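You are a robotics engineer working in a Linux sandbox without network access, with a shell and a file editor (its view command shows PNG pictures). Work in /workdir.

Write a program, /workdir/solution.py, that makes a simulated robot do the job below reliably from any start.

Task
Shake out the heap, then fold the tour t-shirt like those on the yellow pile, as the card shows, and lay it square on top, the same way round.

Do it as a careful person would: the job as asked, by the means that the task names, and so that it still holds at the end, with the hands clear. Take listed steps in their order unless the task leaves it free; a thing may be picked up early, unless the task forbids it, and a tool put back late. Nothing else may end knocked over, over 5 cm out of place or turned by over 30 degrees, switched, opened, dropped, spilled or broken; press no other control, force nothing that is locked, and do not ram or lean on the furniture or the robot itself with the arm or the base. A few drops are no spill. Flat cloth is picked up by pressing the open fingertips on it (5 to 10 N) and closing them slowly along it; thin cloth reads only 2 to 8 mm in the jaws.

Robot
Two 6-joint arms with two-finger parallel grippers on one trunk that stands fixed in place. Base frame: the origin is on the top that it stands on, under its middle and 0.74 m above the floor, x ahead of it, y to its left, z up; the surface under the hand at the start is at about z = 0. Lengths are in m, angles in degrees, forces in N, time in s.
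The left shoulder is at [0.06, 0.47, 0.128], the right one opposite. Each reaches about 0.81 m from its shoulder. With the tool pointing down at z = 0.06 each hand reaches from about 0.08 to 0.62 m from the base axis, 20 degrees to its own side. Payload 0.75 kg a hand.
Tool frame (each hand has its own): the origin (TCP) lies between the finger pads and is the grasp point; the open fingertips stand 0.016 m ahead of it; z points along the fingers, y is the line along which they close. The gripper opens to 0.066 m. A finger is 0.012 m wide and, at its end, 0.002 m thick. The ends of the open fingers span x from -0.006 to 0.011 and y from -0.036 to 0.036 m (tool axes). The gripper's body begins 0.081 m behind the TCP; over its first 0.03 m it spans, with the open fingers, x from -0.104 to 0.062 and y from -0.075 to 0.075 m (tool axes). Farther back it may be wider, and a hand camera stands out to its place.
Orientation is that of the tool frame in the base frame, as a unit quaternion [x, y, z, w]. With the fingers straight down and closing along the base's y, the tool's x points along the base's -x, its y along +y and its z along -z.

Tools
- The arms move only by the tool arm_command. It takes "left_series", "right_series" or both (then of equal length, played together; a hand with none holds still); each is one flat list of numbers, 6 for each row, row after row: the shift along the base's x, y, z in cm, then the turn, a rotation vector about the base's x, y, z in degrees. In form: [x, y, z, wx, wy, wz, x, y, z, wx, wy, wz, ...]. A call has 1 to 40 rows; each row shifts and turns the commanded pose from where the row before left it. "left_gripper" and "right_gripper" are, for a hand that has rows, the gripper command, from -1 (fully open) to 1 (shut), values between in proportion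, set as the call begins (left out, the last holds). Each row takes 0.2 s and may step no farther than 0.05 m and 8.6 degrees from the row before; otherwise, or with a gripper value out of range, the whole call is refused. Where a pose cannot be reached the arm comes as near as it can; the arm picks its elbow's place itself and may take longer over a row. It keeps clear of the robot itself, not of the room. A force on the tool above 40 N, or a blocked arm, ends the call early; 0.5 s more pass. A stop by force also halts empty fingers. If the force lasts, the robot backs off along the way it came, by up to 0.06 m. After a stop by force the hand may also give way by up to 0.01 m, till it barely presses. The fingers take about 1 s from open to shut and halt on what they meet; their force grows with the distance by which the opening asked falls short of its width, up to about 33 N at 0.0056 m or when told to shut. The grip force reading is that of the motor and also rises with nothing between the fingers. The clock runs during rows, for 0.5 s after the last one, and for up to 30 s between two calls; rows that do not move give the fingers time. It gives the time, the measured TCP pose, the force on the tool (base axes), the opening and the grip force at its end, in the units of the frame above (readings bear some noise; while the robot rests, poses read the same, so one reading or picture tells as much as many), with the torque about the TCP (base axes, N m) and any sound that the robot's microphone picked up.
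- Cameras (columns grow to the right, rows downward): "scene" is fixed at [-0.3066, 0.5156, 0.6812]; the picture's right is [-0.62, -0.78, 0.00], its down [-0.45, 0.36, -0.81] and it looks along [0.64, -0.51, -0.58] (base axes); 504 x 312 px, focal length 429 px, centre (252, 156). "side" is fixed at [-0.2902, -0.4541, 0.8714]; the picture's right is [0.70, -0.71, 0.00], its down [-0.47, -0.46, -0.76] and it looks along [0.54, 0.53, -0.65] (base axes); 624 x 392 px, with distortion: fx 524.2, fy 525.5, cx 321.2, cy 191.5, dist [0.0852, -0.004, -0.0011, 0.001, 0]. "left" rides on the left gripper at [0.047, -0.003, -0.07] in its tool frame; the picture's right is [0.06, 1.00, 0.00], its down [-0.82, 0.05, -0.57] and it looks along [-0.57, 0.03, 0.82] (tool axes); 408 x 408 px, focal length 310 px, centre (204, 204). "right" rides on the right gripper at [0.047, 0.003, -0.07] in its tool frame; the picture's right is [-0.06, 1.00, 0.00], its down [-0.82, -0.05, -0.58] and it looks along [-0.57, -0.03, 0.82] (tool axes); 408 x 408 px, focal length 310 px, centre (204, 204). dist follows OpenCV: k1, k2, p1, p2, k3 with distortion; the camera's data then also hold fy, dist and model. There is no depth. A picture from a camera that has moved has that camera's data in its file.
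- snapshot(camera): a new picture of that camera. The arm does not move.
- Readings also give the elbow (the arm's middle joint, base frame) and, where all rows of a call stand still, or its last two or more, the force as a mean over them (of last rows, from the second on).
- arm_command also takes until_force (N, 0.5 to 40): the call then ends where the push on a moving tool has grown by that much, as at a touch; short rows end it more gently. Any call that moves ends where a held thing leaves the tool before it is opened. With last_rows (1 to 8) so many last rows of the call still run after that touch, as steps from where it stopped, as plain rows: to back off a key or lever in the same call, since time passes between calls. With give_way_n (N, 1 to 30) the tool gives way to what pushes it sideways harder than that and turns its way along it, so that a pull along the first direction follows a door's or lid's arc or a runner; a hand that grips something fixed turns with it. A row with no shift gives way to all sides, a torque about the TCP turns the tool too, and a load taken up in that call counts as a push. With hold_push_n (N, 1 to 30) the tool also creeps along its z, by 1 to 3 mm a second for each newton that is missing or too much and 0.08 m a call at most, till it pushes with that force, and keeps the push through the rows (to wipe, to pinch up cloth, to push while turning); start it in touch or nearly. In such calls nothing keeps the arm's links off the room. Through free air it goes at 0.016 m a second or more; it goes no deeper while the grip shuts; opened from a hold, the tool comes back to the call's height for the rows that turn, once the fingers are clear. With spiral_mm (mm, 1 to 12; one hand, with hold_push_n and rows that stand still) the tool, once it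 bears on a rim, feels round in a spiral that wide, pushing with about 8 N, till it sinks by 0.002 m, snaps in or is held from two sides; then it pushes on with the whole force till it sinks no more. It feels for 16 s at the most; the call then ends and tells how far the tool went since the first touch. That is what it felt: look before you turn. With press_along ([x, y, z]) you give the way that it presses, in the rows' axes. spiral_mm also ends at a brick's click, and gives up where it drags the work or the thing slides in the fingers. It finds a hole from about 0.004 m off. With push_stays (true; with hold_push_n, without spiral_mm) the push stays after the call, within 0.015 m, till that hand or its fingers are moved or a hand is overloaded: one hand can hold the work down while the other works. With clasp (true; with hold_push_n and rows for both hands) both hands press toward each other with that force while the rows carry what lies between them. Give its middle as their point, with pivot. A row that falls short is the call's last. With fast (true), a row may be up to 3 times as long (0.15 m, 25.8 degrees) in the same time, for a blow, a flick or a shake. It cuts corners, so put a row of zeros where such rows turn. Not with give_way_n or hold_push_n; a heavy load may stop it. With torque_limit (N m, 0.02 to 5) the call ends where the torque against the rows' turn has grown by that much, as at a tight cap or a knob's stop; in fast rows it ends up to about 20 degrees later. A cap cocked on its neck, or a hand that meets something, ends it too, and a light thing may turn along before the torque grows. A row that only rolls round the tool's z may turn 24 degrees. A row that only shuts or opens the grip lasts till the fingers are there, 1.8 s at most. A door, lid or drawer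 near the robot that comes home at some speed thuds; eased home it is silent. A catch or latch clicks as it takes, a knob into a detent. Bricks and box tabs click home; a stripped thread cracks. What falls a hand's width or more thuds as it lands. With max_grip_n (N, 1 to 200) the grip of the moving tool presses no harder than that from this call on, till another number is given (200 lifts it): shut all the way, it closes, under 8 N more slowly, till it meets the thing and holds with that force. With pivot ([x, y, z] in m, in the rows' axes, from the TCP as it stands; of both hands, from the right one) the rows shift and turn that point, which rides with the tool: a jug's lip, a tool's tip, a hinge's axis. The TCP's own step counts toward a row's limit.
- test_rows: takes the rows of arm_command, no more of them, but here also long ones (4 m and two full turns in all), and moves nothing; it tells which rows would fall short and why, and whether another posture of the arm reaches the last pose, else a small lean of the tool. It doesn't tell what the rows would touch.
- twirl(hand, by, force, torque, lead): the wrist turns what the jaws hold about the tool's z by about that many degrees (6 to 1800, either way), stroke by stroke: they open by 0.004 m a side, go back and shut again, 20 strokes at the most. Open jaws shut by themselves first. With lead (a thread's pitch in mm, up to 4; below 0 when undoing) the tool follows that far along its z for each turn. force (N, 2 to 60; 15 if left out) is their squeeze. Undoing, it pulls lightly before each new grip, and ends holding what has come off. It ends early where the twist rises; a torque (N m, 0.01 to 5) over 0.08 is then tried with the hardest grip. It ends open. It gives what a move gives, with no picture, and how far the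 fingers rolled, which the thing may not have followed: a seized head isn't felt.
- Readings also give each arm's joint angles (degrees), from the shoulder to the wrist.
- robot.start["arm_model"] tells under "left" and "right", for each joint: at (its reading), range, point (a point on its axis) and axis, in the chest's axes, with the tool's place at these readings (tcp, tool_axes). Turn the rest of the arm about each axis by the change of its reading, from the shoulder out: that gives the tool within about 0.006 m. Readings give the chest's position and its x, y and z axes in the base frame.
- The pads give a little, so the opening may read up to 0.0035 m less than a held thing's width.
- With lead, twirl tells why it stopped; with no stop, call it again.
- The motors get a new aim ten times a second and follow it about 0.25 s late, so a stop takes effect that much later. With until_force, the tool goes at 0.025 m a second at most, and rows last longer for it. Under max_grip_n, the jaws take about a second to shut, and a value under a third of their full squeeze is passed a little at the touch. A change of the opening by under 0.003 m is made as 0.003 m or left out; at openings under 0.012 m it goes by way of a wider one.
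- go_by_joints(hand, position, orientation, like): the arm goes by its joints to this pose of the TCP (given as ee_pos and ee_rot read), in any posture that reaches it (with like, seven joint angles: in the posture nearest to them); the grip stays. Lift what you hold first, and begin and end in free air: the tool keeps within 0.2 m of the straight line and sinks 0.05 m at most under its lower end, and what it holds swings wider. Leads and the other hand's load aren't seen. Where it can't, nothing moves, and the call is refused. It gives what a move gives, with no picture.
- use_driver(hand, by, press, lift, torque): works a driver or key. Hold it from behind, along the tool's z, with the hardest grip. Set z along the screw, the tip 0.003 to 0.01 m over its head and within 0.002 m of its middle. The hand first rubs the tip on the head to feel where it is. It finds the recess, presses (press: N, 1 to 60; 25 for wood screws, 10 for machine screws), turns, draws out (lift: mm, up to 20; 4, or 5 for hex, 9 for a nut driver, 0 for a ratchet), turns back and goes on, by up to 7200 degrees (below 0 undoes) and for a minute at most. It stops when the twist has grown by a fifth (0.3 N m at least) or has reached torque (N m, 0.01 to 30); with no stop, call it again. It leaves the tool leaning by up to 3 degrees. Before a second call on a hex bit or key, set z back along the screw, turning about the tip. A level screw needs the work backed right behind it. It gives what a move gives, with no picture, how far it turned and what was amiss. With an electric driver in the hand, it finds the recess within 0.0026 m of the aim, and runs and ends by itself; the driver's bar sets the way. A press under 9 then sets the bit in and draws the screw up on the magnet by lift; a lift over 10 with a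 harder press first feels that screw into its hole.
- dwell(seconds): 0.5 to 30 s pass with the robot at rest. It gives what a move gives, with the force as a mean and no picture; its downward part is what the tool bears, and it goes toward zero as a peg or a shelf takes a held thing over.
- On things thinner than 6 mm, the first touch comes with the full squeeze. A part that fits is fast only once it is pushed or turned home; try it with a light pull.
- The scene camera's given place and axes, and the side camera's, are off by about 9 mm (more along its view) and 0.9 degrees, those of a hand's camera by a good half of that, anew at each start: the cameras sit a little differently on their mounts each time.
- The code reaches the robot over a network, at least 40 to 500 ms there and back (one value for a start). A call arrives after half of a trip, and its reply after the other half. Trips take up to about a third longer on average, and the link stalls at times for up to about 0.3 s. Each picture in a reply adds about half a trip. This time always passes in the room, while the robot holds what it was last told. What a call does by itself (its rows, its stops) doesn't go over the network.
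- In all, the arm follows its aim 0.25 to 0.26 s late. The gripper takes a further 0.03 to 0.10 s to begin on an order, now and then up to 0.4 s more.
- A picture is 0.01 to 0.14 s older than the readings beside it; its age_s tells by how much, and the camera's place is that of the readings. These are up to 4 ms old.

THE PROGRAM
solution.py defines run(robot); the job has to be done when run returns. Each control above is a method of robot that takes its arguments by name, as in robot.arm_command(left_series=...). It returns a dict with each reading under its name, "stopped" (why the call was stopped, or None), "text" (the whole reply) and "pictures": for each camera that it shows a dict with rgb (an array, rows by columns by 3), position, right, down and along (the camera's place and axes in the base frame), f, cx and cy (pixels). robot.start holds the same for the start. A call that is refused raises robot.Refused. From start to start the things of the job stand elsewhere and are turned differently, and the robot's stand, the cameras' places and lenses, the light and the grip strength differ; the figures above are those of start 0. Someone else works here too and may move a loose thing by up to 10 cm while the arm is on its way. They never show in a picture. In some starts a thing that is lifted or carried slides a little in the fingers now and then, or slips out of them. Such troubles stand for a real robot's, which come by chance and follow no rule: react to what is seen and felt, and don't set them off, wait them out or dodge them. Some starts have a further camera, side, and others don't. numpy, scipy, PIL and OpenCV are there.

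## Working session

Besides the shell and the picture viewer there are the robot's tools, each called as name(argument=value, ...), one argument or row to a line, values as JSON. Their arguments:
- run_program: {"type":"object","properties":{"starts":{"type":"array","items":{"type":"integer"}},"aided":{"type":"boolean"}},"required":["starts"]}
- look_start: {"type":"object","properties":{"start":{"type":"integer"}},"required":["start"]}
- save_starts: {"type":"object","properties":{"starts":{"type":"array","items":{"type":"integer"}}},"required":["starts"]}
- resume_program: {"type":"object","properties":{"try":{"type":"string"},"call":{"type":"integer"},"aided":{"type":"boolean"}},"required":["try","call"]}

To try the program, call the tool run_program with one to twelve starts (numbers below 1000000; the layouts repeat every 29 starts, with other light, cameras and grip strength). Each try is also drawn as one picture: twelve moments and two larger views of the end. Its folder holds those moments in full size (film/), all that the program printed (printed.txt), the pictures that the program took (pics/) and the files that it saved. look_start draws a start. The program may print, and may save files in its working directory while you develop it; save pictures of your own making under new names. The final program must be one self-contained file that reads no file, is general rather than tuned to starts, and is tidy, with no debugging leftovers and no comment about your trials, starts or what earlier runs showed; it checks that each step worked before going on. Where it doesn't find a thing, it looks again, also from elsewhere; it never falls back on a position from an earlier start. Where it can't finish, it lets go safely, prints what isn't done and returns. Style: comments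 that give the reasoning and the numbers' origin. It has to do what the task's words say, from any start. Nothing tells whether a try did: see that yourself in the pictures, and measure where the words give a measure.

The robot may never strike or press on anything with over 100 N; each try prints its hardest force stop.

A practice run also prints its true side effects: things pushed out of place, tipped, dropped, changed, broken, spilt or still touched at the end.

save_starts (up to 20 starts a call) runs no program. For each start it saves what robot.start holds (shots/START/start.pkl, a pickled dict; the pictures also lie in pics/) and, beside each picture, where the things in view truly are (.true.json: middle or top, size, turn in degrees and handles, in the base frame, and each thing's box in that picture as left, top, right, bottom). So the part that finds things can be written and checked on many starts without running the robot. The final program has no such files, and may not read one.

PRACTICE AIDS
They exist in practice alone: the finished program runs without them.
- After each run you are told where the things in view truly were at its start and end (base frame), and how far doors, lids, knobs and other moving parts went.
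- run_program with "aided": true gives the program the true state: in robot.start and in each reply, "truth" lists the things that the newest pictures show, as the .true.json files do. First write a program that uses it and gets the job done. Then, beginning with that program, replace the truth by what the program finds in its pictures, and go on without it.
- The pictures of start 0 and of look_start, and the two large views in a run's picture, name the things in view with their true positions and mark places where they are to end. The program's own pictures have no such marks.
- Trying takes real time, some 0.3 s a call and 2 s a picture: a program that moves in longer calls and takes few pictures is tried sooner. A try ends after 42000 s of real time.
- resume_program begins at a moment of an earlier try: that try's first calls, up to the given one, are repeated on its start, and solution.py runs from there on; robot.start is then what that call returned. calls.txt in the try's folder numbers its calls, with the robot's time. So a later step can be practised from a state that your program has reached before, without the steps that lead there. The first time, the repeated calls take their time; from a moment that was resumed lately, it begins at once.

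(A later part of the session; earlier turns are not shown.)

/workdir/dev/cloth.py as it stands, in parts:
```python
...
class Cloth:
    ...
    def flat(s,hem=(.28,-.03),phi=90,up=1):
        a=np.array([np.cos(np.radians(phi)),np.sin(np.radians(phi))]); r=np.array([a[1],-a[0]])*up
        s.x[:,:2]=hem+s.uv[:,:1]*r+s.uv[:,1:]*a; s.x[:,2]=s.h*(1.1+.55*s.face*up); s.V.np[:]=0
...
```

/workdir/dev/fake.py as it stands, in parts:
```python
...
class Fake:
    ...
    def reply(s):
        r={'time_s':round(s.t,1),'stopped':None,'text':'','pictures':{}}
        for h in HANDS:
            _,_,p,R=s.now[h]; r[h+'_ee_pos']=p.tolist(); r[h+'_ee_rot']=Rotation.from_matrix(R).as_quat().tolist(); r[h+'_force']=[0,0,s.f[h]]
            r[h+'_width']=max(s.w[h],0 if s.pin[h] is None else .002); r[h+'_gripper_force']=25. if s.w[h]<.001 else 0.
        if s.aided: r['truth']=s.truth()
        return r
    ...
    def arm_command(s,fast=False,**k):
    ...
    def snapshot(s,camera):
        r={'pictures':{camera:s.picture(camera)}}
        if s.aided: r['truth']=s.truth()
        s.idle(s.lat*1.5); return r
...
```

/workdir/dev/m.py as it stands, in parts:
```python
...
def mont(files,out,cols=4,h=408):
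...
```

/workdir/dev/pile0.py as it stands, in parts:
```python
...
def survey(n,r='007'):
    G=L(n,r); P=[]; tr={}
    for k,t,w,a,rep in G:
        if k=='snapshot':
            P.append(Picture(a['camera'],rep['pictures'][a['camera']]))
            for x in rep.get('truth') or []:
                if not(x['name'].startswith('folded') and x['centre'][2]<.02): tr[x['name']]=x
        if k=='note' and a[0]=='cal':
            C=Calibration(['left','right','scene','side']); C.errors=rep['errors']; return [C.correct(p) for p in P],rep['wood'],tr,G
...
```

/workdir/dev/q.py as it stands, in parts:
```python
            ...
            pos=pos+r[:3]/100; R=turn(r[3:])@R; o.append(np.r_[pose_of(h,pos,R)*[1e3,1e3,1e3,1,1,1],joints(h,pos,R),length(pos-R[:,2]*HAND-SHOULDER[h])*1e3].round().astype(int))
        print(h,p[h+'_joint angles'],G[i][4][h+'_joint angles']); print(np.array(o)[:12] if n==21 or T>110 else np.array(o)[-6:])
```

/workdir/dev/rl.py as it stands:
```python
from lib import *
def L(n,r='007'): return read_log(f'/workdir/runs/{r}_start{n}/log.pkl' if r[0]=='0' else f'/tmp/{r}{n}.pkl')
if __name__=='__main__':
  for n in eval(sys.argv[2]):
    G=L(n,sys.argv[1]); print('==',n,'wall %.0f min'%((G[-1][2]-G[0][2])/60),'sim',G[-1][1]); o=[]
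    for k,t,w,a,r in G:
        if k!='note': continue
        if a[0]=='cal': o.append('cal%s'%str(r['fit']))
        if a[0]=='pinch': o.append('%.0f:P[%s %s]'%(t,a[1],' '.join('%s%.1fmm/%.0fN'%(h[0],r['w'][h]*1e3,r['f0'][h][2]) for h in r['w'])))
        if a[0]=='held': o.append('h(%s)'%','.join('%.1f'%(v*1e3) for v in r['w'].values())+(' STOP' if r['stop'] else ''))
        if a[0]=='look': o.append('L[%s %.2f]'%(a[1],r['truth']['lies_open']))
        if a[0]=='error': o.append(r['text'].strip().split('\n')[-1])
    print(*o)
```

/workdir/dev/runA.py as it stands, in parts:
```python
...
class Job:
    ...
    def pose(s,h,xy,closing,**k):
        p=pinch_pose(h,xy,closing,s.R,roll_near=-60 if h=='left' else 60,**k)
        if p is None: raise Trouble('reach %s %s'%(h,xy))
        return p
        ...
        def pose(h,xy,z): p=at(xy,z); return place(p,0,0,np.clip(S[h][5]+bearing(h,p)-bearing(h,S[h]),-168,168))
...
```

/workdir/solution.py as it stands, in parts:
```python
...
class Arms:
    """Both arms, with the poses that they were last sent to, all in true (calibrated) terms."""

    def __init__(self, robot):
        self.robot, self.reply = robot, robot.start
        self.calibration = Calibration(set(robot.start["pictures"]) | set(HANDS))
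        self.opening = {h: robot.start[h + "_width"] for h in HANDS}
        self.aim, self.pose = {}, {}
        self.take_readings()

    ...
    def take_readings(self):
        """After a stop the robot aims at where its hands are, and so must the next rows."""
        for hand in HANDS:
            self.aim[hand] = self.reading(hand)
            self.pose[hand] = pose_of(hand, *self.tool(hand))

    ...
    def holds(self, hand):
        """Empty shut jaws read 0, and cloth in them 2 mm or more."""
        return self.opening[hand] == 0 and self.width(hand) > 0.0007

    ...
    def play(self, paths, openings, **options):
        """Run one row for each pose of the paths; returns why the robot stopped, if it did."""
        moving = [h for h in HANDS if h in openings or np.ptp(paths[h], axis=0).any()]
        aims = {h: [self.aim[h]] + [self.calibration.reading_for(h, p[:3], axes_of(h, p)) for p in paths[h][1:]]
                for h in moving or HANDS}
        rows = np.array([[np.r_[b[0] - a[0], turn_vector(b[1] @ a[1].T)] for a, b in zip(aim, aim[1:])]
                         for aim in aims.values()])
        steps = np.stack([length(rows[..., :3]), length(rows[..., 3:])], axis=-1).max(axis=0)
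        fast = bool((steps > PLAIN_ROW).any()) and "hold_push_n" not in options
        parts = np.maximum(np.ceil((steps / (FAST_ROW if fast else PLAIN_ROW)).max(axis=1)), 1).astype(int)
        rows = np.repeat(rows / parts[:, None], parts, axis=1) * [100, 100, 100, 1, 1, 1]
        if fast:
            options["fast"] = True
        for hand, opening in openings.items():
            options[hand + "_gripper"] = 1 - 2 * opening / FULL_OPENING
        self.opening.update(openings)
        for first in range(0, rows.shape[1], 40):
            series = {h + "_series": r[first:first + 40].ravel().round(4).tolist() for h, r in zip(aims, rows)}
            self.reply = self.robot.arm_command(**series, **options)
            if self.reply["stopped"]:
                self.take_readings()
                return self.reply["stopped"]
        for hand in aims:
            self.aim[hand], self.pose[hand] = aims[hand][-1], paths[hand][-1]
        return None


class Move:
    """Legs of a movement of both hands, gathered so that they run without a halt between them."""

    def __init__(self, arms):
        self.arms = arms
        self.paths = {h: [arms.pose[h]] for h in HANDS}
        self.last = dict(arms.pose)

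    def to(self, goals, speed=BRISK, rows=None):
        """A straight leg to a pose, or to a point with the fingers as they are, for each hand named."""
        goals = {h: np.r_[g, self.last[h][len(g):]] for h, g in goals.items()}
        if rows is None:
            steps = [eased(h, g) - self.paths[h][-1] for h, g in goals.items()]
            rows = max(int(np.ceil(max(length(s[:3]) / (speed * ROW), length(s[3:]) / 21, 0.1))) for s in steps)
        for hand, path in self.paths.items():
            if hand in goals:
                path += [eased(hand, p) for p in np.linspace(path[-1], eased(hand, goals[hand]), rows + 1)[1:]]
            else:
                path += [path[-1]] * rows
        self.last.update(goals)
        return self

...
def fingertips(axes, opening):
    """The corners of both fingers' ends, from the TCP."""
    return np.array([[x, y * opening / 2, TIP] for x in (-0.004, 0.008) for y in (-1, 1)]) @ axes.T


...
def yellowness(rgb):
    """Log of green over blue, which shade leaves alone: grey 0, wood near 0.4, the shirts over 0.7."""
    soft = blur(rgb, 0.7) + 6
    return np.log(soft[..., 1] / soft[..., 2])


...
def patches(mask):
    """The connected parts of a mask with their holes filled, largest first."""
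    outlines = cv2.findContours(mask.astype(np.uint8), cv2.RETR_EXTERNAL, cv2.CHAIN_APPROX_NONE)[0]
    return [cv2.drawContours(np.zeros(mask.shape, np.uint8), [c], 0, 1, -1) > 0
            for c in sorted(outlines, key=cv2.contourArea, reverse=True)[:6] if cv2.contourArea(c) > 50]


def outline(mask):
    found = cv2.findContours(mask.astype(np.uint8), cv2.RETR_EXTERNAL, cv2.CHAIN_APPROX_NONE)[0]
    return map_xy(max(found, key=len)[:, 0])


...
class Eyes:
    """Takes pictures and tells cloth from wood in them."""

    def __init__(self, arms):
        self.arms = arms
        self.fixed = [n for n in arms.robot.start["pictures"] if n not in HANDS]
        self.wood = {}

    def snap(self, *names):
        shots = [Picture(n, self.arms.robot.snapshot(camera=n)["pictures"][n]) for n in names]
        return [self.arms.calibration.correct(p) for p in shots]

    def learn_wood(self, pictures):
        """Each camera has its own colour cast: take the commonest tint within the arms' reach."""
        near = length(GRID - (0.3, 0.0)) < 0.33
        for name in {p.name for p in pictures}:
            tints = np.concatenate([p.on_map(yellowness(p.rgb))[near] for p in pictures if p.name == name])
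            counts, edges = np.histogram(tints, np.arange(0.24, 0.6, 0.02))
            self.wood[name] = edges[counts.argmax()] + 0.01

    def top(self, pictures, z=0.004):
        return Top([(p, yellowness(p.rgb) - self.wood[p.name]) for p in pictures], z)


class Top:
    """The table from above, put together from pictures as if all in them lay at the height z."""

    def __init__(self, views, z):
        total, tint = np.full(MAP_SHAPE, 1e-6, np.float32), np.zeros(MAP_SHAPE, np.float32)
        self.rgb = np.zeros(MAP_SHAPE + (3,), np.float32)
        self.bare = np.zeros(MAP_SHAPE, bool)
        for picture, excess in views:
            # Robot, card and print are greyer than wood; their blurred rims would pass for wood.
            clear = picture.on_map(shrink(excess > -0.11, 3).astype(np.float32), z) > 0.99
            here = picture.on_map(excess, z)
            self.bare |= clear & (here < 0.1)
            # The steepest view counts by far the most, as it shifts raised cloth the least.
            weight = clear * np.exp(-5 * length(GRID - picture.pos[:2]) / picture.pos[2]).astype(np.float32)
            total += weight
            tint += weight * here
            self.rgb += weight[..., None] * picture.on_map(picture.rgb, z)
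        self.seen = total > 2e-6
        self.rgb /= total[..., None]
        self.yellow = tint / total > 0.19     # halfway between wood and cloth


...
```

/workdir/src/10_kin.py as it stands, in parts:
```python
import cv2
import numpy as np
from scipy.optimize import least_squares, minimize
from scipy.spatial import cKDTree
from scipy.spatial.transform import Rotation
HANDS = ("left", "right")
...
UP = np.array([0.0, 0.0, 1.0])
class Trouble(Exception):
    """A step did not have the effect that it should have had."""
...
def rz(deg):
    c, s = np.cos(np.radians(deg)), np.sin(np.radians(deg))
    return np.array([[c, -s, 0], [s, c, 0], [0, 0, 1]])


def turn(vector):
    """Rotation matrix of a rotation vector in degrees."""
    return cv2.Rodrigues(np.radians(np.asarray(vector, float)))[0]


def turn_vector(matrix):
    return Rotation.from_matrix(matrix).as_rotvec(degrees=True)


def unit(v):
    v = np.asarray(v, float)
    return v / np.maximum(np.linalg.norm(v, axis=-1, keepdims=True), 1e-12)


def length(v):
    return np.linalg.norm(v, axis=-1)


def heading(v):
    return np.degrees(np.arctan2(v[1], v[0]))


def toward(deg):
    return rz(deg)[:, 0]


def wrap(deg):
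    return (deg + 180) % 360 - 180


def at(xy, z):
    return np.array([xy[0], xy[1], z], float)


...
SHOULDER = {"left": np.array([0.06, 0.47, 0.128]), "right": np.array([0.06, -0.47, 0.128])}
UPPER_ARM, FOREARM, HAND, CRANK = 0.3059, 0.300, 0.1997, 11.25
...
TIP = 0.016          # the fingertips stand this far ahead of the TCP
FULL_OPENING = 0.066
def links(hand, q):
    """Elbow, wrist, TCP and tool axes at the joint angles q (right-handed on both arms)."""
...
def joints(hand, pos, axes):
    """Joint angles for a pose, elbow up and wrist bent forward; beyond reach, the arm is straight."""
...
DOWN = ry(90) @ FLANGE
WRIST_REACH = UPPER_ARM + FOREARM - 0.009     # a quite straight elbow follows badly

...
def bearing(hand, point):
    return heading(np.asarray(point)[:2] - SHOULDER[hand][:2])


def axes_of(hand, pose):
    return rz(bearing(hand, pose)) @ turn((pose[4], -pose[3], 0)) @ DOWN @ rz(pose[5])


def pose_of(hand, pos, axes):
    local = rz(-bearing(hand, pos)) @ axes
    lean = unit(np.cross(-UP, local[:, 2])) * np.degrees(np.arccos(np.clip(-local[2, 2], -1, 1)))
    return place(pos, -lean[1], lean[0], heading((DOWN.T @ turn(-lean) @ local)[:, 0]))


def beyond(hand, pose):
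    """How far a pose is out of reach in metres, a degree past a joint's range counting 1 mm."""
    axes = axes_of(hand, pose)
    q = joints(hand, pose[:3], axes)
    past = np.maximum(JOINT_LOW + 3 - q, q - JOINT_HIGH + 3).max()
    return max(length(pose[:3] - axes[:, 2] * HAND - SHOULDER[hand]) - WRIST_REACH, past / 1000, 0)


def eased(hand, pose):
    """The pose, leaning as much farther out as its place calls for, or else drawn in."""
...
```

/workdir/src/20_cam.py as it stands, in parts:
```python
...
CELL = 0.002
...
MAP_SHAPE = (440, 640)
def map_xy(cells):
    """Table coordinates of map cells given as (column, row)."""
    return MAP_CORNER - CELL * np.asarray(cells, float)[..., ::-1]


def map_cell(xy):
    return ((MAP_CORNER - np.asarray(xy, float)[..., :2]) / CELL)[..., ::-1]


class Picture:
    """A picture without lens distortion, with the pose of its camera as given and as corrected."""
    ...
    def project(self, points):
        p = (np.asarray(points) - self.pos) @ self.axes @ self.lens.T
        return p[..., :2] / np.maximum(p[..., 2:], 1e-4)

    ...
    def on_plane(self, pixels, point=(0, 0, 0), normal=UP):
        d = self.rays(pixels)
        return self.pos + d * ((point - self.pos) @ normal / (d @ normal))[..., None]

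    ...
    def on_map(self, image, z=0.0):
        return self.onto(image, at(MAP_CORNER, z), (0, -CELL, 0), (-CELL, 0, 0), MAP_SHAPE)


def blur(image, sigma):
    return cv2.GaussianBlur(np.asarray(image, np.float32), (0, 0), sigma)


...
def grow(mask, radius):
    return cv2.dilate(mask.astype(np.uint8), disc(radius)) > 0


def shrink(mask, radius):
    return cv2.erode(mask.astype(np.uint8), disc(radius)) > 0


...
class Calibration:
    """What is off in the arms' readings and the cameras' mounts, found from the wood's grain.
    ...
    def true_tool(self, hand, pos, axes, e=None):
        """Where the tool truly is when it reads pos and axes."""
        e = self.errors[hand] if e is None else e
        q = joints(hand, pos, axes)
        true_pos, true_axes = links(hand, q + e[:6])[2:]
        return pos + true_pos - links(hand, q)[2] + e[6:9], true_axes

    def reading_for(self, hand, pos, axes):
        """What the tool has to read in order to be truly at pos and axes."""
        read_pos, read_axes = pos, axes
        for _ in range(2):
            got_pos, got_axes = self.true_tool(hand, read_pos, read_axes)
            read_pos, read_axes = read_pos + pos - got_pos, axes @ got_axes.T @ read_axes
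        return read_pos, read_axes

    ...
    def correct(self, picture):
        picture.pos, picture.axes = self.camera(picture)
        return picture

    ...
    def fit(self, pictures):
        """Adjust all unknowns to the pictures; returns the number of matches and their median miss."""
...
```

```bash
cd /workdir; mkdir -p old; cp -r src old/srcA; python3 - <<'E'
import re
s=open('src/10_kin.py').read()
s=s.replace("WRIST_REACH = UPPER_ARM + FOREARM - 0.009     # a quite straight elbow follows badly","WRIST_REACH = UPPER_ARM + FOREARM - 0.018     # a quite straight elbow follows badly")
s=s.replace('''def toward(deg):
    return rz(deg)[:, 0]
''','''def toward(deg):
    return rz(deg)[:2, 0]
''')
s=s.replace("import cv2\nimport numpy as np\nfrom scipy.optimize import least_squares, minimize\n","import cv2\nimport numpy as np\n")
open('src/10_kin.py','w').write(s)
E
cat > src/30_arms.py <<'E'
# -------------------------------------------------------------------- room

class Room:
    """What the arms have to keep clear of: card, pile, table, the cameras' post and each other."""
    MARGIN = 0.012
    # Balls (x, y, z, radius in tool axes) that fill the gripper's extents as described.
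    GRIPPER = np.array([[0, -0.053, -0.098, 0.022], [0, 0.053, -0.098, 0.022], [0.037, 0, -0.1, 0.025],
                        [-0.078, 0, -0.103, 0.027], [-0.04, 0, -0.108, 0.03], [0, 0, -0.115, 0.037],
                        [0, 0, -0.16, 0.037], [0, -0.035, -0.045, 0.016], [0, 0.035, -0.045, 0.016]])
    POST, POST_FOOT, ARM_FOOT = 0.025, 0.05, 0.095      # radii
    # Small steps of a pose that count alike: leaning is preferred to leaving the place.
    STEPS = np.diag([0.0005, 0.0005, 0, 1, 1, 0])[[0, 1, 3, 4]]

    def __init__(self, solid=((9.0, 9.0, 0.0),)):
        self.solid = cKDTree(solid)

    def balls(self, hand, pose):
        axes = axes_of(hand, pose)
        elbow, wrist = links(hand, joints(hand, pose[:3], axes))[:2]
        return (np.vstack([pose[:3] + self.GRIPPER[:, :3] @ axes.T, np.linspace(wrist, elbow, 10)]),
                np.r_[self.GRIPPER[:, 3], np.full(10, 0.035)])

    def gap(self, poses):
        """The least clearance of one or both arms; the fingertips themselves may touch."""
        balls = {h: self.balls(h, p) for h, p in poses.items()}
        gaps = []
        for hand, (points, radii) in balls.items():
            post = length(points[:, :2]) - np.where(points[:, 2] < 0.08, self.POST_FOOT, self.POST)
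            foot = np.where(points[:, 2] < 0.19, length(points[:, :2] - SHOULDER[hand][:2]) - self.ARM_FOOT, 1)
            gaps.append((np.min([post, foot, points[:, 2], self.solid.query(points)[0]], axis=0) - radii).min())
        if len(balls) == 2:
            (a, ra), (b, rb) = balls.values()
            gaps.append((length(a[:, None] - b) - ra[:, None] - rb).min())
        return min(gaps)

    def cleared(self, poses, movable):
        """The poses, with those of the movable hands leaned and shifted till they are in reach and clear."""
        poses = {h: eased(h, p) if h in movable else p for h, p in poses.items()}
        for _ in range(12):
            gap = self.gap(poses)
            if gap > self.MARGIN - 0.002:
                break
            gains = np.array([[self.gap({**poses, h: eased(h, poses[h] + s)}) - gap for s in self.STEPS]
                              for h in movable])
            if not gains.any():
                break
            steps = gains * min((self.MARGIN - gap) / (gains**2).sum(), 8 / abs(gains).max())
            poses.update({h: eased(h, poses[h] + s @ self.STEPS) for h, s in zip(movable, steps)})
        return poses


# -------------------------------------------------------------------- arms

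ROW = 0.2                           # seconds
PLAIN_ROW, FAST_ROW = (0.049, 8.4), (0.147, 25.0)     # a little under the limits of a row
BRISK, CALM, GENTLE = 0.45, 0.24, 0.12    # speeds in m/s


class Arms:
    """Both arms, with the poses that they were last sent to, all in true (calibrated) terms."""

    def __init__(self, robot):
        self.robot, self.reply = robot, robot.start
        self.calibration = Calibration(set(robot.start["pictures"]) | set(HANDS))
        self.room = Room()
        self.opening = {h: robot.start[h + "_width"] for h in HANDS}
        self.aim, self.pose = {}, {}
        self.take_readings()

    def take_readings(self):
        """After a stop the robot aims at where its hands are, and so must the next rows."""
        self.aim = {h: (np.array(self.reply[h + "_ee_pos"], float),
                        Rotation.from_quat(self.reply[h + "_ee_rot"]).as_matrix()) for h in HANDS}
        self.update_poses()

    def update_poses(self):
        self.pose = {h: pose_of(h, *self.calibration.true_tool(h, *self.aim[h])) for h in HANDS}

    def width(self, hand):
        return self.reply[hand + "_width"]

    def holds(self, hand):
        """Empty shut jaws read 0, and cloth in them 2 mm or more."""
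        return self.opening[hand] == 0 and self.width(hand) > 0.0007

    def move(self):
        return Move(self)

    def play(self, paths, openings):
        """Run one row for each pose of the paths; returns why the robot stopped, if it did."""
        moving = [h for h in HANDS if h in openings or np.ptp(paths[h], axis=0).any()]
        aims = {h: [self.aim[h]] + [self.calibration.reading_for(h, p[:3], axes_of(h, p)) for p in paths[h][1:]]
                for h in moving or HANDS}
        rows = np.array([[np.r_[b[0] - a[0], turn_vector(b[1] @ a[1].T)] for a, b in zip(aim, aim[1:])]
                         for aim in aims.values()])
        steps = np.stack([length(rows[..., :3]), length(rows[..., 3:])], axis=-1).max(axis=0)
        options = {"fast": True} if (steps > PLAIN_ROW).any() else {}
        parts = np.maximum(np.ceil((steps / FAST_ROW).max(axis=1)), 1).astype(int)
        rows = np.repeat(rows / parts[:, None], parts, axis=1) * [100, 100, 100, 1, 1, 1]
        options.update({h + "_gripper": 1 - 2 * w / FULL_OPENING for h, w in openings.items()})
        self.opening.update(openings)
        text = ""
        for first in range(0, rows.shape[1], 40):
            series = {h + "_series": r[first:first + 40].ravel().round(4).tolist() for h, r in zip(aims, rows)}
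            self.reply = self.robot.arm_command(**series, **options)
            text += self.reply["text"]
            if self.reply["stopped"]:
                self.take_readings()
                return self.reply["stopped"]
        for hand in aims:
            self.aim[hand], self.pose[hand] = aims[hand][-1], paths[hand][-1]
            if hand + " hand out of reach" in text:
                self.anchor(hand)
        return None

    def anchor(self, hand):
        """A row that falls short shifts all that follow it; a move by joints sets the aim right again."""
        pos, axes = self.aim[hand]
        try:
            self.reply = self.robot.go_by_joints(
                hand=hand, position=pos.tolist(), orientation=Rotation.from_matrix(axes).as_quat().tolist(),
                like=list(self.reply[hand + "_joint angles"]))
        except self.robot.Refused:
            self.take_readings()


class Move:
    """Legs of a movement of both hands, gathered so that they run without a halt between them."""

    def __init__(self, arms):
        self.arms = arms
        self.paths = {h: [arms.pose[h]] for h in HANDS}
        self.last = dict(arms.pose)

    def to(self, goals, speed=BRISK, rows=None):
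        """A straight leg to a pose, or to a point with the fingers as they are, for each hand named."""
        room, named = self.arms.room, list(goals)
        self.last.update({h: np.r_[g, self.last[h][len(g):]] for h, g in goals.items()})
        first = {h: path[-1] for h, path in self.paths.items()}
        final = room.cleared({**first, **{h: self.last[h] for h in named}}, named)
        steps = {h: final[h] - first[h] for h in HANDS}
        if rows is None:
            rows = max(int(np.ceil(max(length(s[:3]) / (speed * ROW), length(s[3:]) / 21, 0.1)))
                       for s in steps.values())
        for k in range(1, rows + 1):
            poses = room.cleared({h: first[h] + steps[h] * k / rows for h in HANDS}, named)
            for hand in HANDS:
                self.paths[hand].append(poses[hand])
        return self

    def by(self, shift, hands=HANDS, speed=BRISK, rows=None):
        return self.to({h: self.last[h][:3] + shift for h in hands}, speed, rows)

    def wait(self, seconds):
        for path in self.paths.values():
            path += [path[-1]] * round(seconds / ROW)
        return self

    def run(self, openings=None):
        return self.arms.play(self.paths, openings or {})


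def fingertips(axes, opening):
    """The corners of both fingers' ends, from the TCP."""
    return np.array([[x, y * opening / 2, TIP] for x in (-0.004, 0.008) for y in (-1, 1)]) @ axes.T


def touching(hand, xy, axes, opening):
    """The pose with the middle between the fingertips over xy and the lowest of them on the table."""
    tips = fingertips(axes, opening)
    return pose_of(hand, at(xy - tips.mean(axis=0)[:2], -tips[:, 2].min()), axes)


def raised(poses, height):
    return {h: p + [0, 0, height, 0, 0, 0] for h, p in poses.items()}
E
cat > src/40_see.py <<'E'
# ------------------------------------------------------------------ seeing

GRID = map_xy(np.indices(MAP_SHAPE)[::-1].transpose(1, 2, 0))     # table coordinates of all map cells


def yellowness(rgb):
    """Log of green over blue, which shade leaves alone: grey 0, wood near 0.4, the shirts over 0.7."""
    soft = blur(rgb, 0.7) + 6
    return np.log(soft[..., 1] / soft[..., 2])


def polygon(corners):
    mask = np.zeros(MAP_SHAPE, np.uint8)
    cv2.fillPoly(mask, [np.round(map_cell(corners) * 16).astype(np.int32)], 1, shift=4)
    return mask > 0


def patches(mask):
    """The connected parts of a mask with their holes filled, largest first."""
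    outlines = cv2.findContours(mask.astype(np.uint8), cv2.RETR_EXTERNAL, cv2.CHAIN_APPROX_NONE)[0]
    return [cv2.drawContours(np.zeros(mask.shape, np.uint8), [c], 0, 1, -1) > 0
            for c in sorted(outlines, key=cv2.contourArea, reverse=True)[:6] if cv2.contourArea(c) > 12]


def area(mask):
    return mask.sum() * CELL**2


def distance_to(mask):
    return cv2.distanceTransform((~mask).astype(np.uint8), cv2.DIST_L2, 5) * CELL


def sample(image, xy):
    """A map's values at table points."""
    cells = np.clip(np.round(map_cell(xy)).astype(int), 0, np.subtract(MAP_SHAPE[::-1], 1))
    return image[cells[..., 1], cells[..., 0]]


class Eyes:
    """Takes pictures and tells cloth from wood in them."""

    def __init__(self, arms):
        self.arms = arms
        self.fixed = [n for n in arms.robot.start["pictures"] if n not in HANDS]
        self.wood = {}

    def snap(self, *names):
        shots = [Picture(n, self.arms.robot.snapshot(camera=n)["pictures"][n]) for n in names]
        return [self.arms.calibration.correct(p) for p in shots]

    def learn_wood(self, pictures):
        """Each camera has its own colour cast: take the commonest tint within the arms' reach."""
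        near = length(GRID - (0.3, 0.0)) < 0.33
        for name in {p.name for p in pictures}:
            tints = np.concatenate([p.on_map(yellowness(p.rgb))[near] for p in pictures if p.name == name])
            counts, edges = np.histogram(tints, np.arange(0.24, 0.6, 0.02))
            self.wood[name] = edges[counts.argmax()] + 0.01

    def top(self, pictures, z=0.003):
        return Top([(p, yellowness(p.rgb) - self.wood[p.name]) for p in pictures], z)


class Top:
    """The table from above, put together from pictures as if all in them lay at the height z."""

    def __init__(self, views, z):
        total, tint = np.full(MAP_SHAPE, 1e-6, np.float32), np.zeros(MAP_SHAPE, np.float32)
        self.rgb = np.zeros(MAP_SHAPE + (3,), np.float32)
        self.bare = np.zeros(MAP_SHAPE, bool)
        for picture, excess in views:
            # Robot, card and print are greyer than wood; their blurred rims would pass for wood.
            clear = picture.on_map(shrink(excess > -0.11, 3).astype(np.float32), z) > 0.99
            here = picture.on_map(excess, z)
            self.bare |= clear & (here < 0.1)
            # The steepest view counts by far the most, as it shifts raised cloth the least.
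            weight = clear * np.exp(-5 * length(GRID - picture.pos[:2]) / picture.pos[2]).astype(np.float32)
            total += weight
            tint += weight * here
            self.rgb += weight[..., None] * picture.on_map(picture.rgb, z)
        self.seen = total > 2e-6
        self.rgb /= total[..., None]
        self.bare = grow(shrink(self.bare, 1), 1)
        self.yellow = (tint / total > 0.19) & ~self.bare     # halfway between wood and cloth


class Patch:
    """A piece of cloth seen from above: its mask, and its outline with the outward normals."""

    def __init__(self, mask, top):
        self.mask, self.top = mask, top
        found = cv2.findContours(mask.astype(np.uint8), cv2.RETR_EXTERNAL, cv2.CHAIN_APPROX_NONE)[0]
        cells = max(found, key=len)[:, 0]
        self.outline = map_xy(cells)
        normals = unit(sample(np.dstack(np.gradient(blur(mask, 2))), self.outline))
        # Where something hides the cloth, the mask's outline is not the cloth's edge.
        true = sample(grow(top.bare, 3), self.outline)
        self.edge, self.normals = (self.outline + normals * CELL / 2)[true], normals[true]
        self.centre = GRID[mask].mean(axis=0)

    def tip_toward(self, direction, near=None, within=np.inf):
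        """The point that sticks out farthest in a direction, of those near a place."""
        points = self.outline if near is None else self.outline[length(self.outline - near) < within]
        return points[np.argmax(points @ direction)] if len(points) else None

    def farthest_from(self, xy):
        return self.outline[np.argmax(length(self.outline - xy))]

    def outward_at(self, tip):
        """The heading in which a corner points."""
        return heading(tip - GRID[self.mask & (length(GRID - tip) < 0.05)].mean(axis=0))


class Lie:
    """How a flat thing lies: its origin and the heading of its v axis; u runs to the right of v."""

    def __init__(self, origin, way):
        self.origin, self.way = np.asarray(origin, float), way
        self.axes = rz(way - 90)[:2, :2]

    def place(self, uv):
        return self.origin + np.asarray(uv) @ self.axes.T

    def local(self, xy):
        return (np.asarray(xy) - self.origin) @ self.axes


class Shape:
    """A symmetric outline, given by the corners of its right half from the bottom up."""
    SPACING = 0.005

    def __init__(self, half):
        self.corners = np.vstack([half, np.array(half)[::-1] * (-1, 1)])
        points, normals = [], []
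        for a, b in zip(self.corners, np.roll(self.corners, -1, axis=0)):
            n = max(round(length(b - a) / self.SPACING), 1)
            points += [a + (b - a) * (k + 0.5) / n for k in range(n)]
            normals += [unit((b - a)[::-1] * (1, -1))] * n
        self.points, self.normals = np.array(points), np.array(normals)

    def misses(self, lie, patch):
        """For each point of the shape, the nearest edge point and how far it is; 10 degrees count 2.6 mm."""
        edge = cKDTree(np.c_[patch.edge, 0.015 * patch.normals])
        return edge.query(np.c_[lie.place(self.points), 0.015 * self.normals @ lie.axes.T])

    def matched(self, lie, patch):
        """The length of outline that the patch's edge follows."""
        return np.exp(-(self.misses(lie, patch)[0] / 0.008)**2).sum() * self.SPACING

    def refined(self, lie, patch, tolerances=(0.02, 0.014, 0.01, 0.01, 0.008, 0.008)):
        """The lie, moved step by step onto the parts of the edge that are near."""
        for tolerance in tolerances:
            miss, nearest = self.misses(lie, patch)
            weight = np.exp(-(miss / tolerance)**2)
            slopes = np.c_[self.normals, (self.points[:, ::-1] * (-1, 1) * self.normals).sum(axis=1)]
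            off = ((lie.local(patch.edge[nearest]) - self.points) * self.normals).sum(axis=1)
            step = np.linalg.solve(slopes.T * weight @ slopes + np.diag([1, 1, 0.02]), slopes.T * weight @ off)
            lie = Lie(lie.place(step[:2]), lie.way + np.degrees(step[2]))
        return lie

    def fitted(self, patch, guess, shift=0.1, turn_by=24):
        """The lie near the guess that matches most of the edge: edge points vote for the shape's middle."""
        middle, found = self.points.mean(axis=0), []
        points, normals = patch.edge[::3], patch.normals[::3]
        bins = np.arange(-shift, shift + 0.001, 0.008)
        for way in guess.way + np.arange(-turn_by, turn_by + 1, 4):
            axes = Lie((0, 0), way).axes
            i, j = np.nonzero(normals @ axes @ self.normals.T > 0.97)
            votes = points[i] - (self.points[j] - middle) @ axes.T - guess.place(middle)
            counts = blur(np.histogram2d(*votes.T, bins=(bins, bins))[0], 0.7)
            peak = bins[list(np.unravel_index(counts.argmax(), counts.shape))] + 0.004
            found.append((counts.max(), Lie(guess.place(middle) + peak - axes @ middle, way)))
        best = [self.refined(lie, patch) for _, lie in sorted(found, key=lambda f: -f[0])[:5]]
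        return max(best, key=lambda lie: self.matched(lie, patch))
E
```

```text
(no output)
```

```bash
cd /workdir; python3 - <<'E'
s=open('src/30_arms.py').read()
s=s.replace('''        if len(balls) == 2:
            (a, ra), (b, rb) = balls.values()
            gaps.append((length(a[:, None] - b) - ra[:, None] - rb).min())
        return min(gaps)
''','''        return min(gaps + [self.between(*balls.values())] * (len(balls) - 1))

    @staticmethod
    def between(first, second=None):
        return (length(first[0][:, None] - second[0]) - first[1][:, None] - second[1]).min() if second else np.inf
''').replace("min(gaps + [self.between(*balls.values())] * (len(balls) - 1))","min(*gaps, self.between(*balls.values()))")
open('src/30_arms.py','w').write(s)
s=open('src/40_see.py').read()
s=s.replace('''    def top(self, pictures, z=0.003):
        return Top([(p, yellowness(p.rgb) - self.wood[p.name]) for p in pictures], z)
''','''    def excess(self, picture):
        return yellowness(picture.rgb) - self.wood[picture.name]

    def top(self, pictures, z=0.003):
        return Top([(p, self.excess(p)) for p in pictures], z)

    def prints(self, picture, z):
        """Pixels of the round prints in a picture: holes in the yellow that are 8 cm across."""
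        outlines, nesting = cv2.findContours((self.excess(picture) > 0.1).astype(np.uint8),
                                             cv2.RETR_CCOMP, cv2.CHAIN_APPROX_NONE)
        found = []
        for k, outline in enumerate(outlines):
            if nesting[0, k, 3] >= 0 and len(outline) > 30:
                rim = picture.on_plane(outline[:, 0], UP * z)[:, :2].astype(np.float32)
                centre, radius = cv2.minEnclosingCircle(rim)
                if 0.03 < radius < 0.055 and cv2.contourArea(rim) > 0.65 * np.pi * radius**2:
                    moments = cv2.moments(rim)
                    found.append(picture.project(at((moments["m10"], moments["m01"]), 0) / moments["m00"] + UP * z))
        return found
''')
open('src/40_see.py','w').write(s)
E
cat > src/50_table.py <<'E'
# ---------------------------------------------------------- shirt and table

# The flat shirt in metres, as measured from above: u across from the middle, v up from the hem.
HEM, SLEEVE = np.array([0.168, 0.0]), np.array([0.271, 0.365])
SHIRT_LENGTH = 0.472
SHIRT = Shape([HEM, (0.168, 0.285), (0.218, 0.272), SLEEVE, (0.165, 0.437), (0.063, SHIRT_LENGTH), (0.025, 0.459)])
PRINT = np.array([0.0, 0.318])


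class Pile:
    """The folded shirts: how the top one lies (v toward its collar), its size and its height."""

    def __init__(self, eyes, pictures):
        self.label = self.find_label(eyes, pictures)
        self.height = self.label[2]
        top = eyes.top(pictures, self.height)
        patch = Patch(next(m for m in patches(top.yellow) if sample(m, self.label)), top)
        centre, sides, angle = cv2.minAreaRect(patch.outline.astype(np.float32))
        # The print sits toward the fold, away from the collar.
        quarter = max(range(4), key=lambda k: toward(angle + 90 * k) @ (centre - self.label[:2]))
        self.length, self.width = sides[quarter % 2], sides[1 - quarter % 2]
        if not 0.8 * SHIRT_LENGTH < 2 * self.length < 1.2 * SHIRT_LENGTH:
            raise Trouble("the pile is not seen whole")
        # The corners are rounded, so the sides lie some 3 mm inside the rectangle round them.
        u, v = self.width / 2 - 0.004, self.length / 2 - 0.003
        self.lie = Shape([(u, -v), (u, v)]).refined(Lie(centre, angle + 90 * quarter), patch)

    @staticmethod
    def find_label(eyes, pictures):
        """The point, 1.5 to 12 cm above the table, at which most sight lines to a print meet."""
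        lines = [(p.pos, unit(p.rays(pixel))) for p in pictures for pixel in eyes.prints(p, 0.04)]
        origins, rays = np.reshape(lines, (-1, 2, 3)).transpose(1, 0, 2)
        across = np.eye(3) - rays[:, :, None] * rays[:, None]

        def meeting(used):
            return np.linalg.solve(across[used].sum(axis=0), np.einsum("kij,kj->i", across[used], origins[used]))

        points = [meeting([i, j]) for i in range(len(rays)) for j in range(i) if rays[i] @ rays[j] < 0.98]
        groups = [length(np.einsum("kij,kj->ki", across, p - origins)) < 0.005 for p in points if 0.015 < p[2] < 0.12]
        if max(map(sum, groups), default=0) < 2:
            raise Trouble("the pile is not found")
        return meeting(max(groups, key=sum))

    def mask(self, margin):
        return polygon(self.lie.place(np.array([[1, 1], [1, -1], [-1, -1], [-1, 1]])
                                      * (self.width / 2 + margin, self.length / 2 + margin)))


class Table:
    """Where the table is free, and the place on it at which the shirt can lie flat."""

    def __init__(self, pile, top):
        self.pile = pile
        free = top.seen.copy()
        for mask in patches(top.yellow):
            free |= mask
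        free = shrink(grow(free, 6), 4) & ~pile.mask(0.006)
        self.space = distance_to(~free) - distance_to(free)
        # What hides the wood beyond the work area is the card, which leans back by 20 degrees.
        card = ~free & ~pile.mask(0.02) & (GRID[..., 0] > 0.4) & (abs(GRID[..., 1]) < 0.4)
        foot = GRID[::4, ::4][card[::4, ::4]]
        self.room = Room([at(p + (0.34 * z, 0), z) for z in np.arange(0, 0.28, 0.018) for p in foot]
                         + [at(p, pile.height) for p in GRID[::4, ::4][pile.mask(0)[::4, ::4]]])
        self.layout = self.find_layout()

    def find_layout(self):
        """The hem goes toward the right arm, which has to reach its corners, the sleeves to the left arm."""
        origins = np.mgrid[0.16:0.36:0.005, -0.12:0.1:0.005].reshape(2, -1).T
        found = []
        for way in range(74, 107, 4):
            points = origins[:, None] + Lie((0, 0), way).place(SHIRT.points[::2])
            spare = sample(self.space, points).min(axis=1)
            worth = np.minimum(spare, 0.025) + 0.2 * np.minimum(spare, 0.05) - 0.1 * origins[:, 1] - abs(way - 92) / 3000
            found.append((worth.max(), Lie(origins[worth.argmax()], way)))
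        return max(found, key=lambda f: f[0])[1]
E
cat > src/60_hands.py <<'E'
# ---------------------------------------------------------------- pinching

PRESS = 0.003       # aiming this far under the table makes the soft joints press with 5 to 10 N


class Spot:
    """Where to pinch, along which heading (give or take the slack) and from which opening."""

    def __init__(self, xy, closing, opening, slack):
        self.xy, self.closing, self.opening, self.slack = np.asarray(xy, float), closing, opening, slack
        self.unroll = 0.0      # by how much the wrist will have to roll back afterwards

    def choices(self, room, hand):
        """Poses for the pinch with their cost, best first.

        Both fingertips have to bear, so the tool may lean about its closing line only.
        """
        found = []
        for off in range(-self.slack, self.slack + 1, 15):
            for flip in (0, 180):
                upright = rz(self.closing + off + flip - 90) @ DOWN
                for lean in range(-36, 37, 6):
                    pose = touching(hand, self.xy, turn(upright[:, 1] * lean) @ upright, self.opening)
                    if abs(pose[5]) < 166 and beyond(hand, pose) == 0 and room.gap({hand: pose}) > room.MARGIN:
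                        later = abs(pose[5] - self.unroll)
                        winding = 0.05 * (abs(pose[5]) + later) + max(later - 160, 0)
                        found.append((abs(off) + 0.7 * abs(lean) + winding, pose))
        return sorted(found, key=lambda f: f[0])


def pinch_poses(room, spots):
    """The best poses for one hand's spot or both hands' spots, or None if there are none."""
    options = [[(cost, h, pose, room.balls(h, pose)) for cost, pose in s.choices(room, h)] for h, s in spots.items()]
    for choice in sorted(itertools.product(*options), key=lambda c: sum(option[0] for option in c)):
        if room.between(*(option[3] for option in choice)) > room.MARGIN:
            return {hand: pose for _, hand, pose, _ in choice}
    return None


class Hands:
    """Pinching cloth, carrying it and letting it go."""

    def __init__(self, arms):
        self.arms = arms
        self.pinched = {}

    def pinch(self, spots, z=0.0):
        """Press the open fingertips on the cloth and shut them; a hand with no spot keeps out of the way."""
        arms = self.arms
        poses = pinch_poses(arms.room, spots)
        if poses is None:
            raise Trouble("the cloth is out of reach")
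        poses = raised(poses, z)
        idle = {h: PARK[h] for h in HANDS if h not in spots and not arms.holds(h)}
        move = arms.move().to({**idle, **raised(poses, 0.09)}).to(raised(poses, 0.012), rows=2)
        stopped = move.to(raised(poses, -PRESS), rows=1).wait(ROW).run({h: s.opening for h, s in spots.items()})
        if stopped:
            raise Trouble("a hand met something on its way to the cloth")
        arms.move().wait(ROW).run({h: 0 for h in spots})
        self.pinched.update(poses)
        self.check(*spots)

    def check(self, *hands):
        if self.arms.reply["stopped"] or not all(map(self.arms.holds, hands)):
            raise Trouble("the cloth is not held" if not self.arms.reply["stopped"] else self.arms.reply["stopped"])

    def carrying(self, hand, xy, z, turned=0.0):
        """The upright pose with the fingertips at xy and z, turned by so much since the pinch."""
        first = self.pinched[hand]
        roll = first[5] + bearing(hand, xy) - bearing(hand, first) - turned
        return place(at(xy, z + TIP), roll=np.clip(roll, -165, 165))

    def let_go(self, away=None):
        """Open, let the cloth sink out of the jaws and lift straight off it; returns the move begun."""
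        arms = self.arms
        hands = [h for h in HANDS if arms.pose[h][2] < 0.12 or arms.opening[h] == 0]
        move = arms.move().wait(2 * ROW)
        if hands:
            move.to({h: arms.pose[h][:3] + at((away or {}).get(h, (0, 0)), 0.06) for h in hands}, rows=2)
            move.to({h: at(move.last[h], max(move.last[h][2], 0.16)) for h in hands})
        return move
E
sed -i '1s/^import cv2/import itertools\n\nimport cv2/' src/10_kin.py
cat > src/70_job.py <<'E'
# --------------------------------------------------------------------- job

# Poses from which the two hand cameras together see all of the table between pile, card and edge.
LOOK = {"left": place((0.37, 0.31, 0.49), 38, -9, -162), "right": place((0.18, -0.04, 0.48), 48, 24, 148)}
PARK = {"left": place((0.35, 0.42, 0.3), roll=-90), "right": place((0.28, -0.33, 0.3), roll=90)}
# Views of the table with much lean and roll between them, which the calibration needs.
SURVEY = {"left": [place((0.3, 0.3, 0.25), -20), place((0.33, 0.1, 0.22), -10), place((0.33, 0.1, 0.22), roll=-80),
                   place((0.22, 0.14, 0.4), 30, 0, -165), place((0.42, 0.42, 0.42), 35, 0, -165), LOOK["left"]],
          "right": [place((0.3, -0.35, 0.25), -20), place((0.3, -0.2, 0.22), -10), place((0.3, -0.2, 0.22), roll=80),
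                    place((0.13, -0.24, 0.4), 30, 0, 165), place((0.3, -0.17, 0.4), 30, 0, 165), LOOK["right"]]}


class Job:
    def __init__(self, robot):
        self.arms = Arms(robot)
        self.eyes, self.hands = Eyes(self.arms), Hands(self.arms)
        self.table = None

    def survey(self):
        """Calibrate, and find the pile, the card, the free table and the heap."""
        pictures = []
        for poses in zip(*SURVEY.values()):
            self.arms.move().to(dict(zip(HANDS, poses))).run()
            pictures += self.eyes.snap(*HANDS)
        fixed = self.eyes.snap(*self.eyes.fixed)
        self.fit = self.arms.calibration.fit(pictures + fixed)
        self.arms.update_poses()
        self.eyes.learn_wood(pictures + fixed)
        self.table = Table(Pile(self.eyes, pictures), self.eyes.top(pictures))
        self.arms.room = self.table.room
        return self.shirt_in(pictures)

    def shirt_in(self, pictures):
        top = self.eyes.top(pictures)
        found = patches(top.yellow & ~self.table.pile.mask(0.015))
        if not found:
            raise Trouble("the shirt is not in sight")
        return Patch(found[0], top)

    def look(self, away=None):
        """Let go of all and look at the shirt from above."""
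        self.hands.let_go(away).to(LOOK).run({h: FULL_OPENING for h in HANDS})
        return self.shirt_in(self.eyes.snap(*HANDS))
E
cat > dev/pile1.py <<'E'
from pile0 import *
import types
ims=[]
for n in (0,28,21,11,8,18,3,1,2,4,5,6):
    P,wood,tr,G=survey(n); E=Eyes.__new__(Eyes); E.wood=wood; P=[p for p in P if p.name in HANDS]; t0=time.process_time()
    p=Pile(E,P); t1=time.process_time(); T=Table(p,E.top(P)); t=tr['folded tour t-shirt']; L0=Lie(t['centre'][:2],t['yaw']+90)
    print(n,'n',sum(len(E.prints(q,.04)) for q in P),'h %.4f w %.3f l %.3f'%(p.height,p.width,p.length),'off',L0.local(p.lie.origin)*1e3,'%.1f'%wrap(p.lie.way-L0.way),'label',L0.local(p.label[:2])*1e3,'layout',T.layout.origin,T.layout.way,'%.3f'%sample(T.space,T.layout.place(SHIRT.points)).min(),'cpu %.1f %.1f'%(t1-t0,time.process_time()-t1))
    im=E.top(P).rgb[...,::-1].astype(np.uint8).copy(); im[T.space<0]//=2; cv2.polylines(im,[map_cell(T.layout.place(SHIRT.corners)).astype(np.int32)],1,(255,255,255)); ims.append(im[:,40:560])
mont(ims,'/workdir/view/a.jpg',4,300)
E
cd dev; python3 pile1.py
```

```text
Traceback (most recent call last):
  File "/workdir/dev/pile1.py", line 6, in <module>
    p=Pile(E,P); t1=time.process_time(); T=Table(p,E.top(P)); t=tr['folded tour t-shirt']; L0=Lie(t['centre'][:2],t['yaw']+90)
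  File "/workdir/src/50_table.py", line 14, in __init__
    self.label = self.find_label(eyes, pictures)
                 ~~~~~~~~~~~~~~~^^^^^^^^^^^^^^^^
  File "/workdir/src/50_table.py", line 41, in find_label
    raise Trouble("the pile is not found")
lib.Trouble: the pile is not found
```

View /workdir/view/a.jpg

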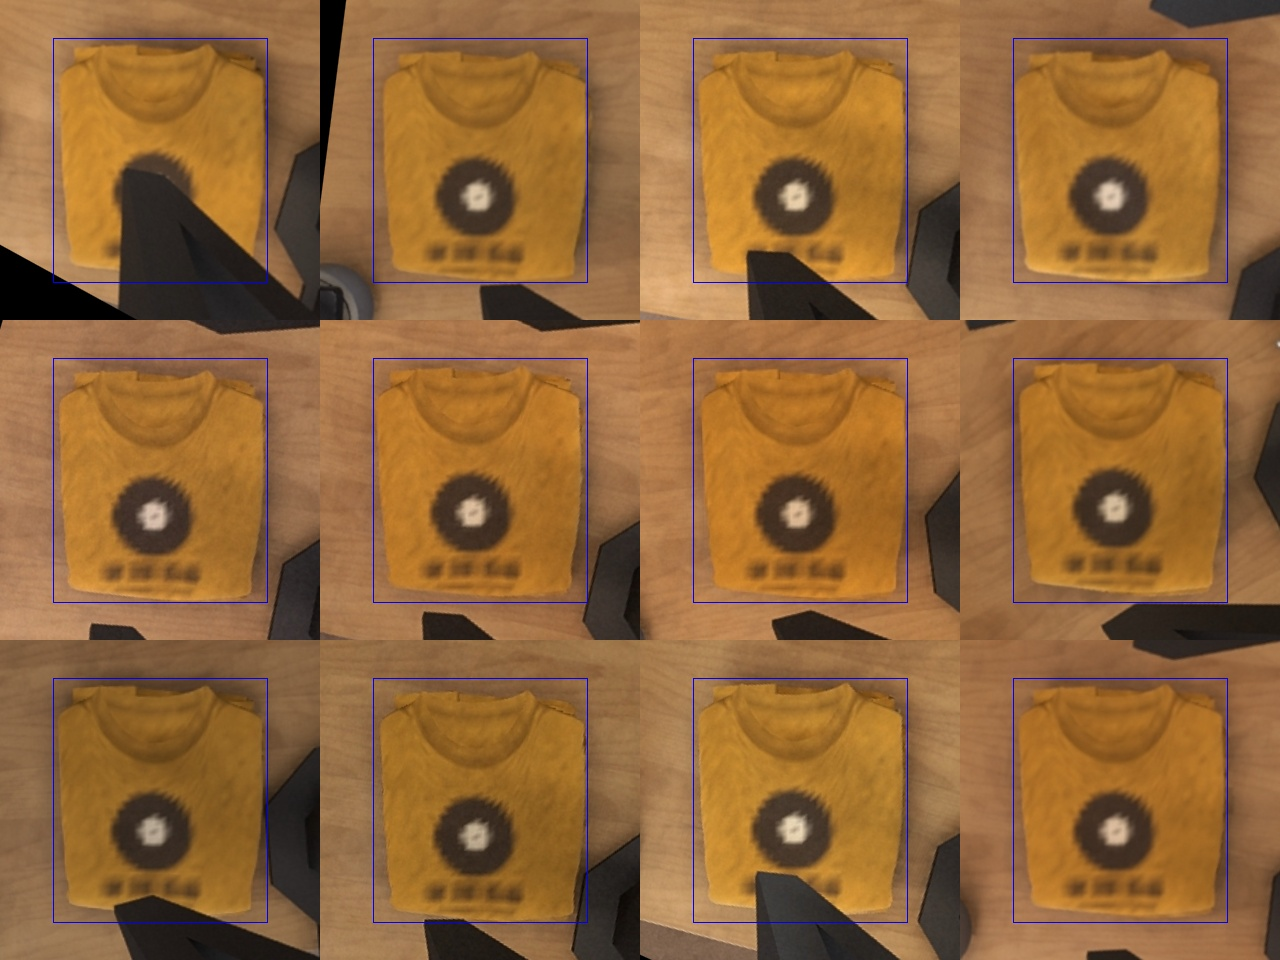

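```bash
cd /workdir/dev; python3 - <<'E'
from pile0 import *
ims=[]
for n in (0,28,3):
    P,wood,tr,G=survey(n); E=Eyes.__new__(Eyes); E.wood=wood
    print(n,[(p.name[0],[p.on_plane(x,UP*.041)[:2].round(3).tolist() for x in E.prints(p,.04)]) for p in P if E.prints(p,.04)])
    for p in [p for p in P if p.name=='right']:
        im=p.rgb[...,::-1].copy(); im[E.excess(p)>.1,0]=160; ims.append(im)
mont(ims,'/workdir/view/a.jpg',6,220)
E
```

```text
0 []
28 [('r', [[0.121, -0.167]]), ('s', [[0.118, -0.162]])]
3 [('r', [[0.12, -0.231]]), ('s', [[0.117, -0.229]])]
```

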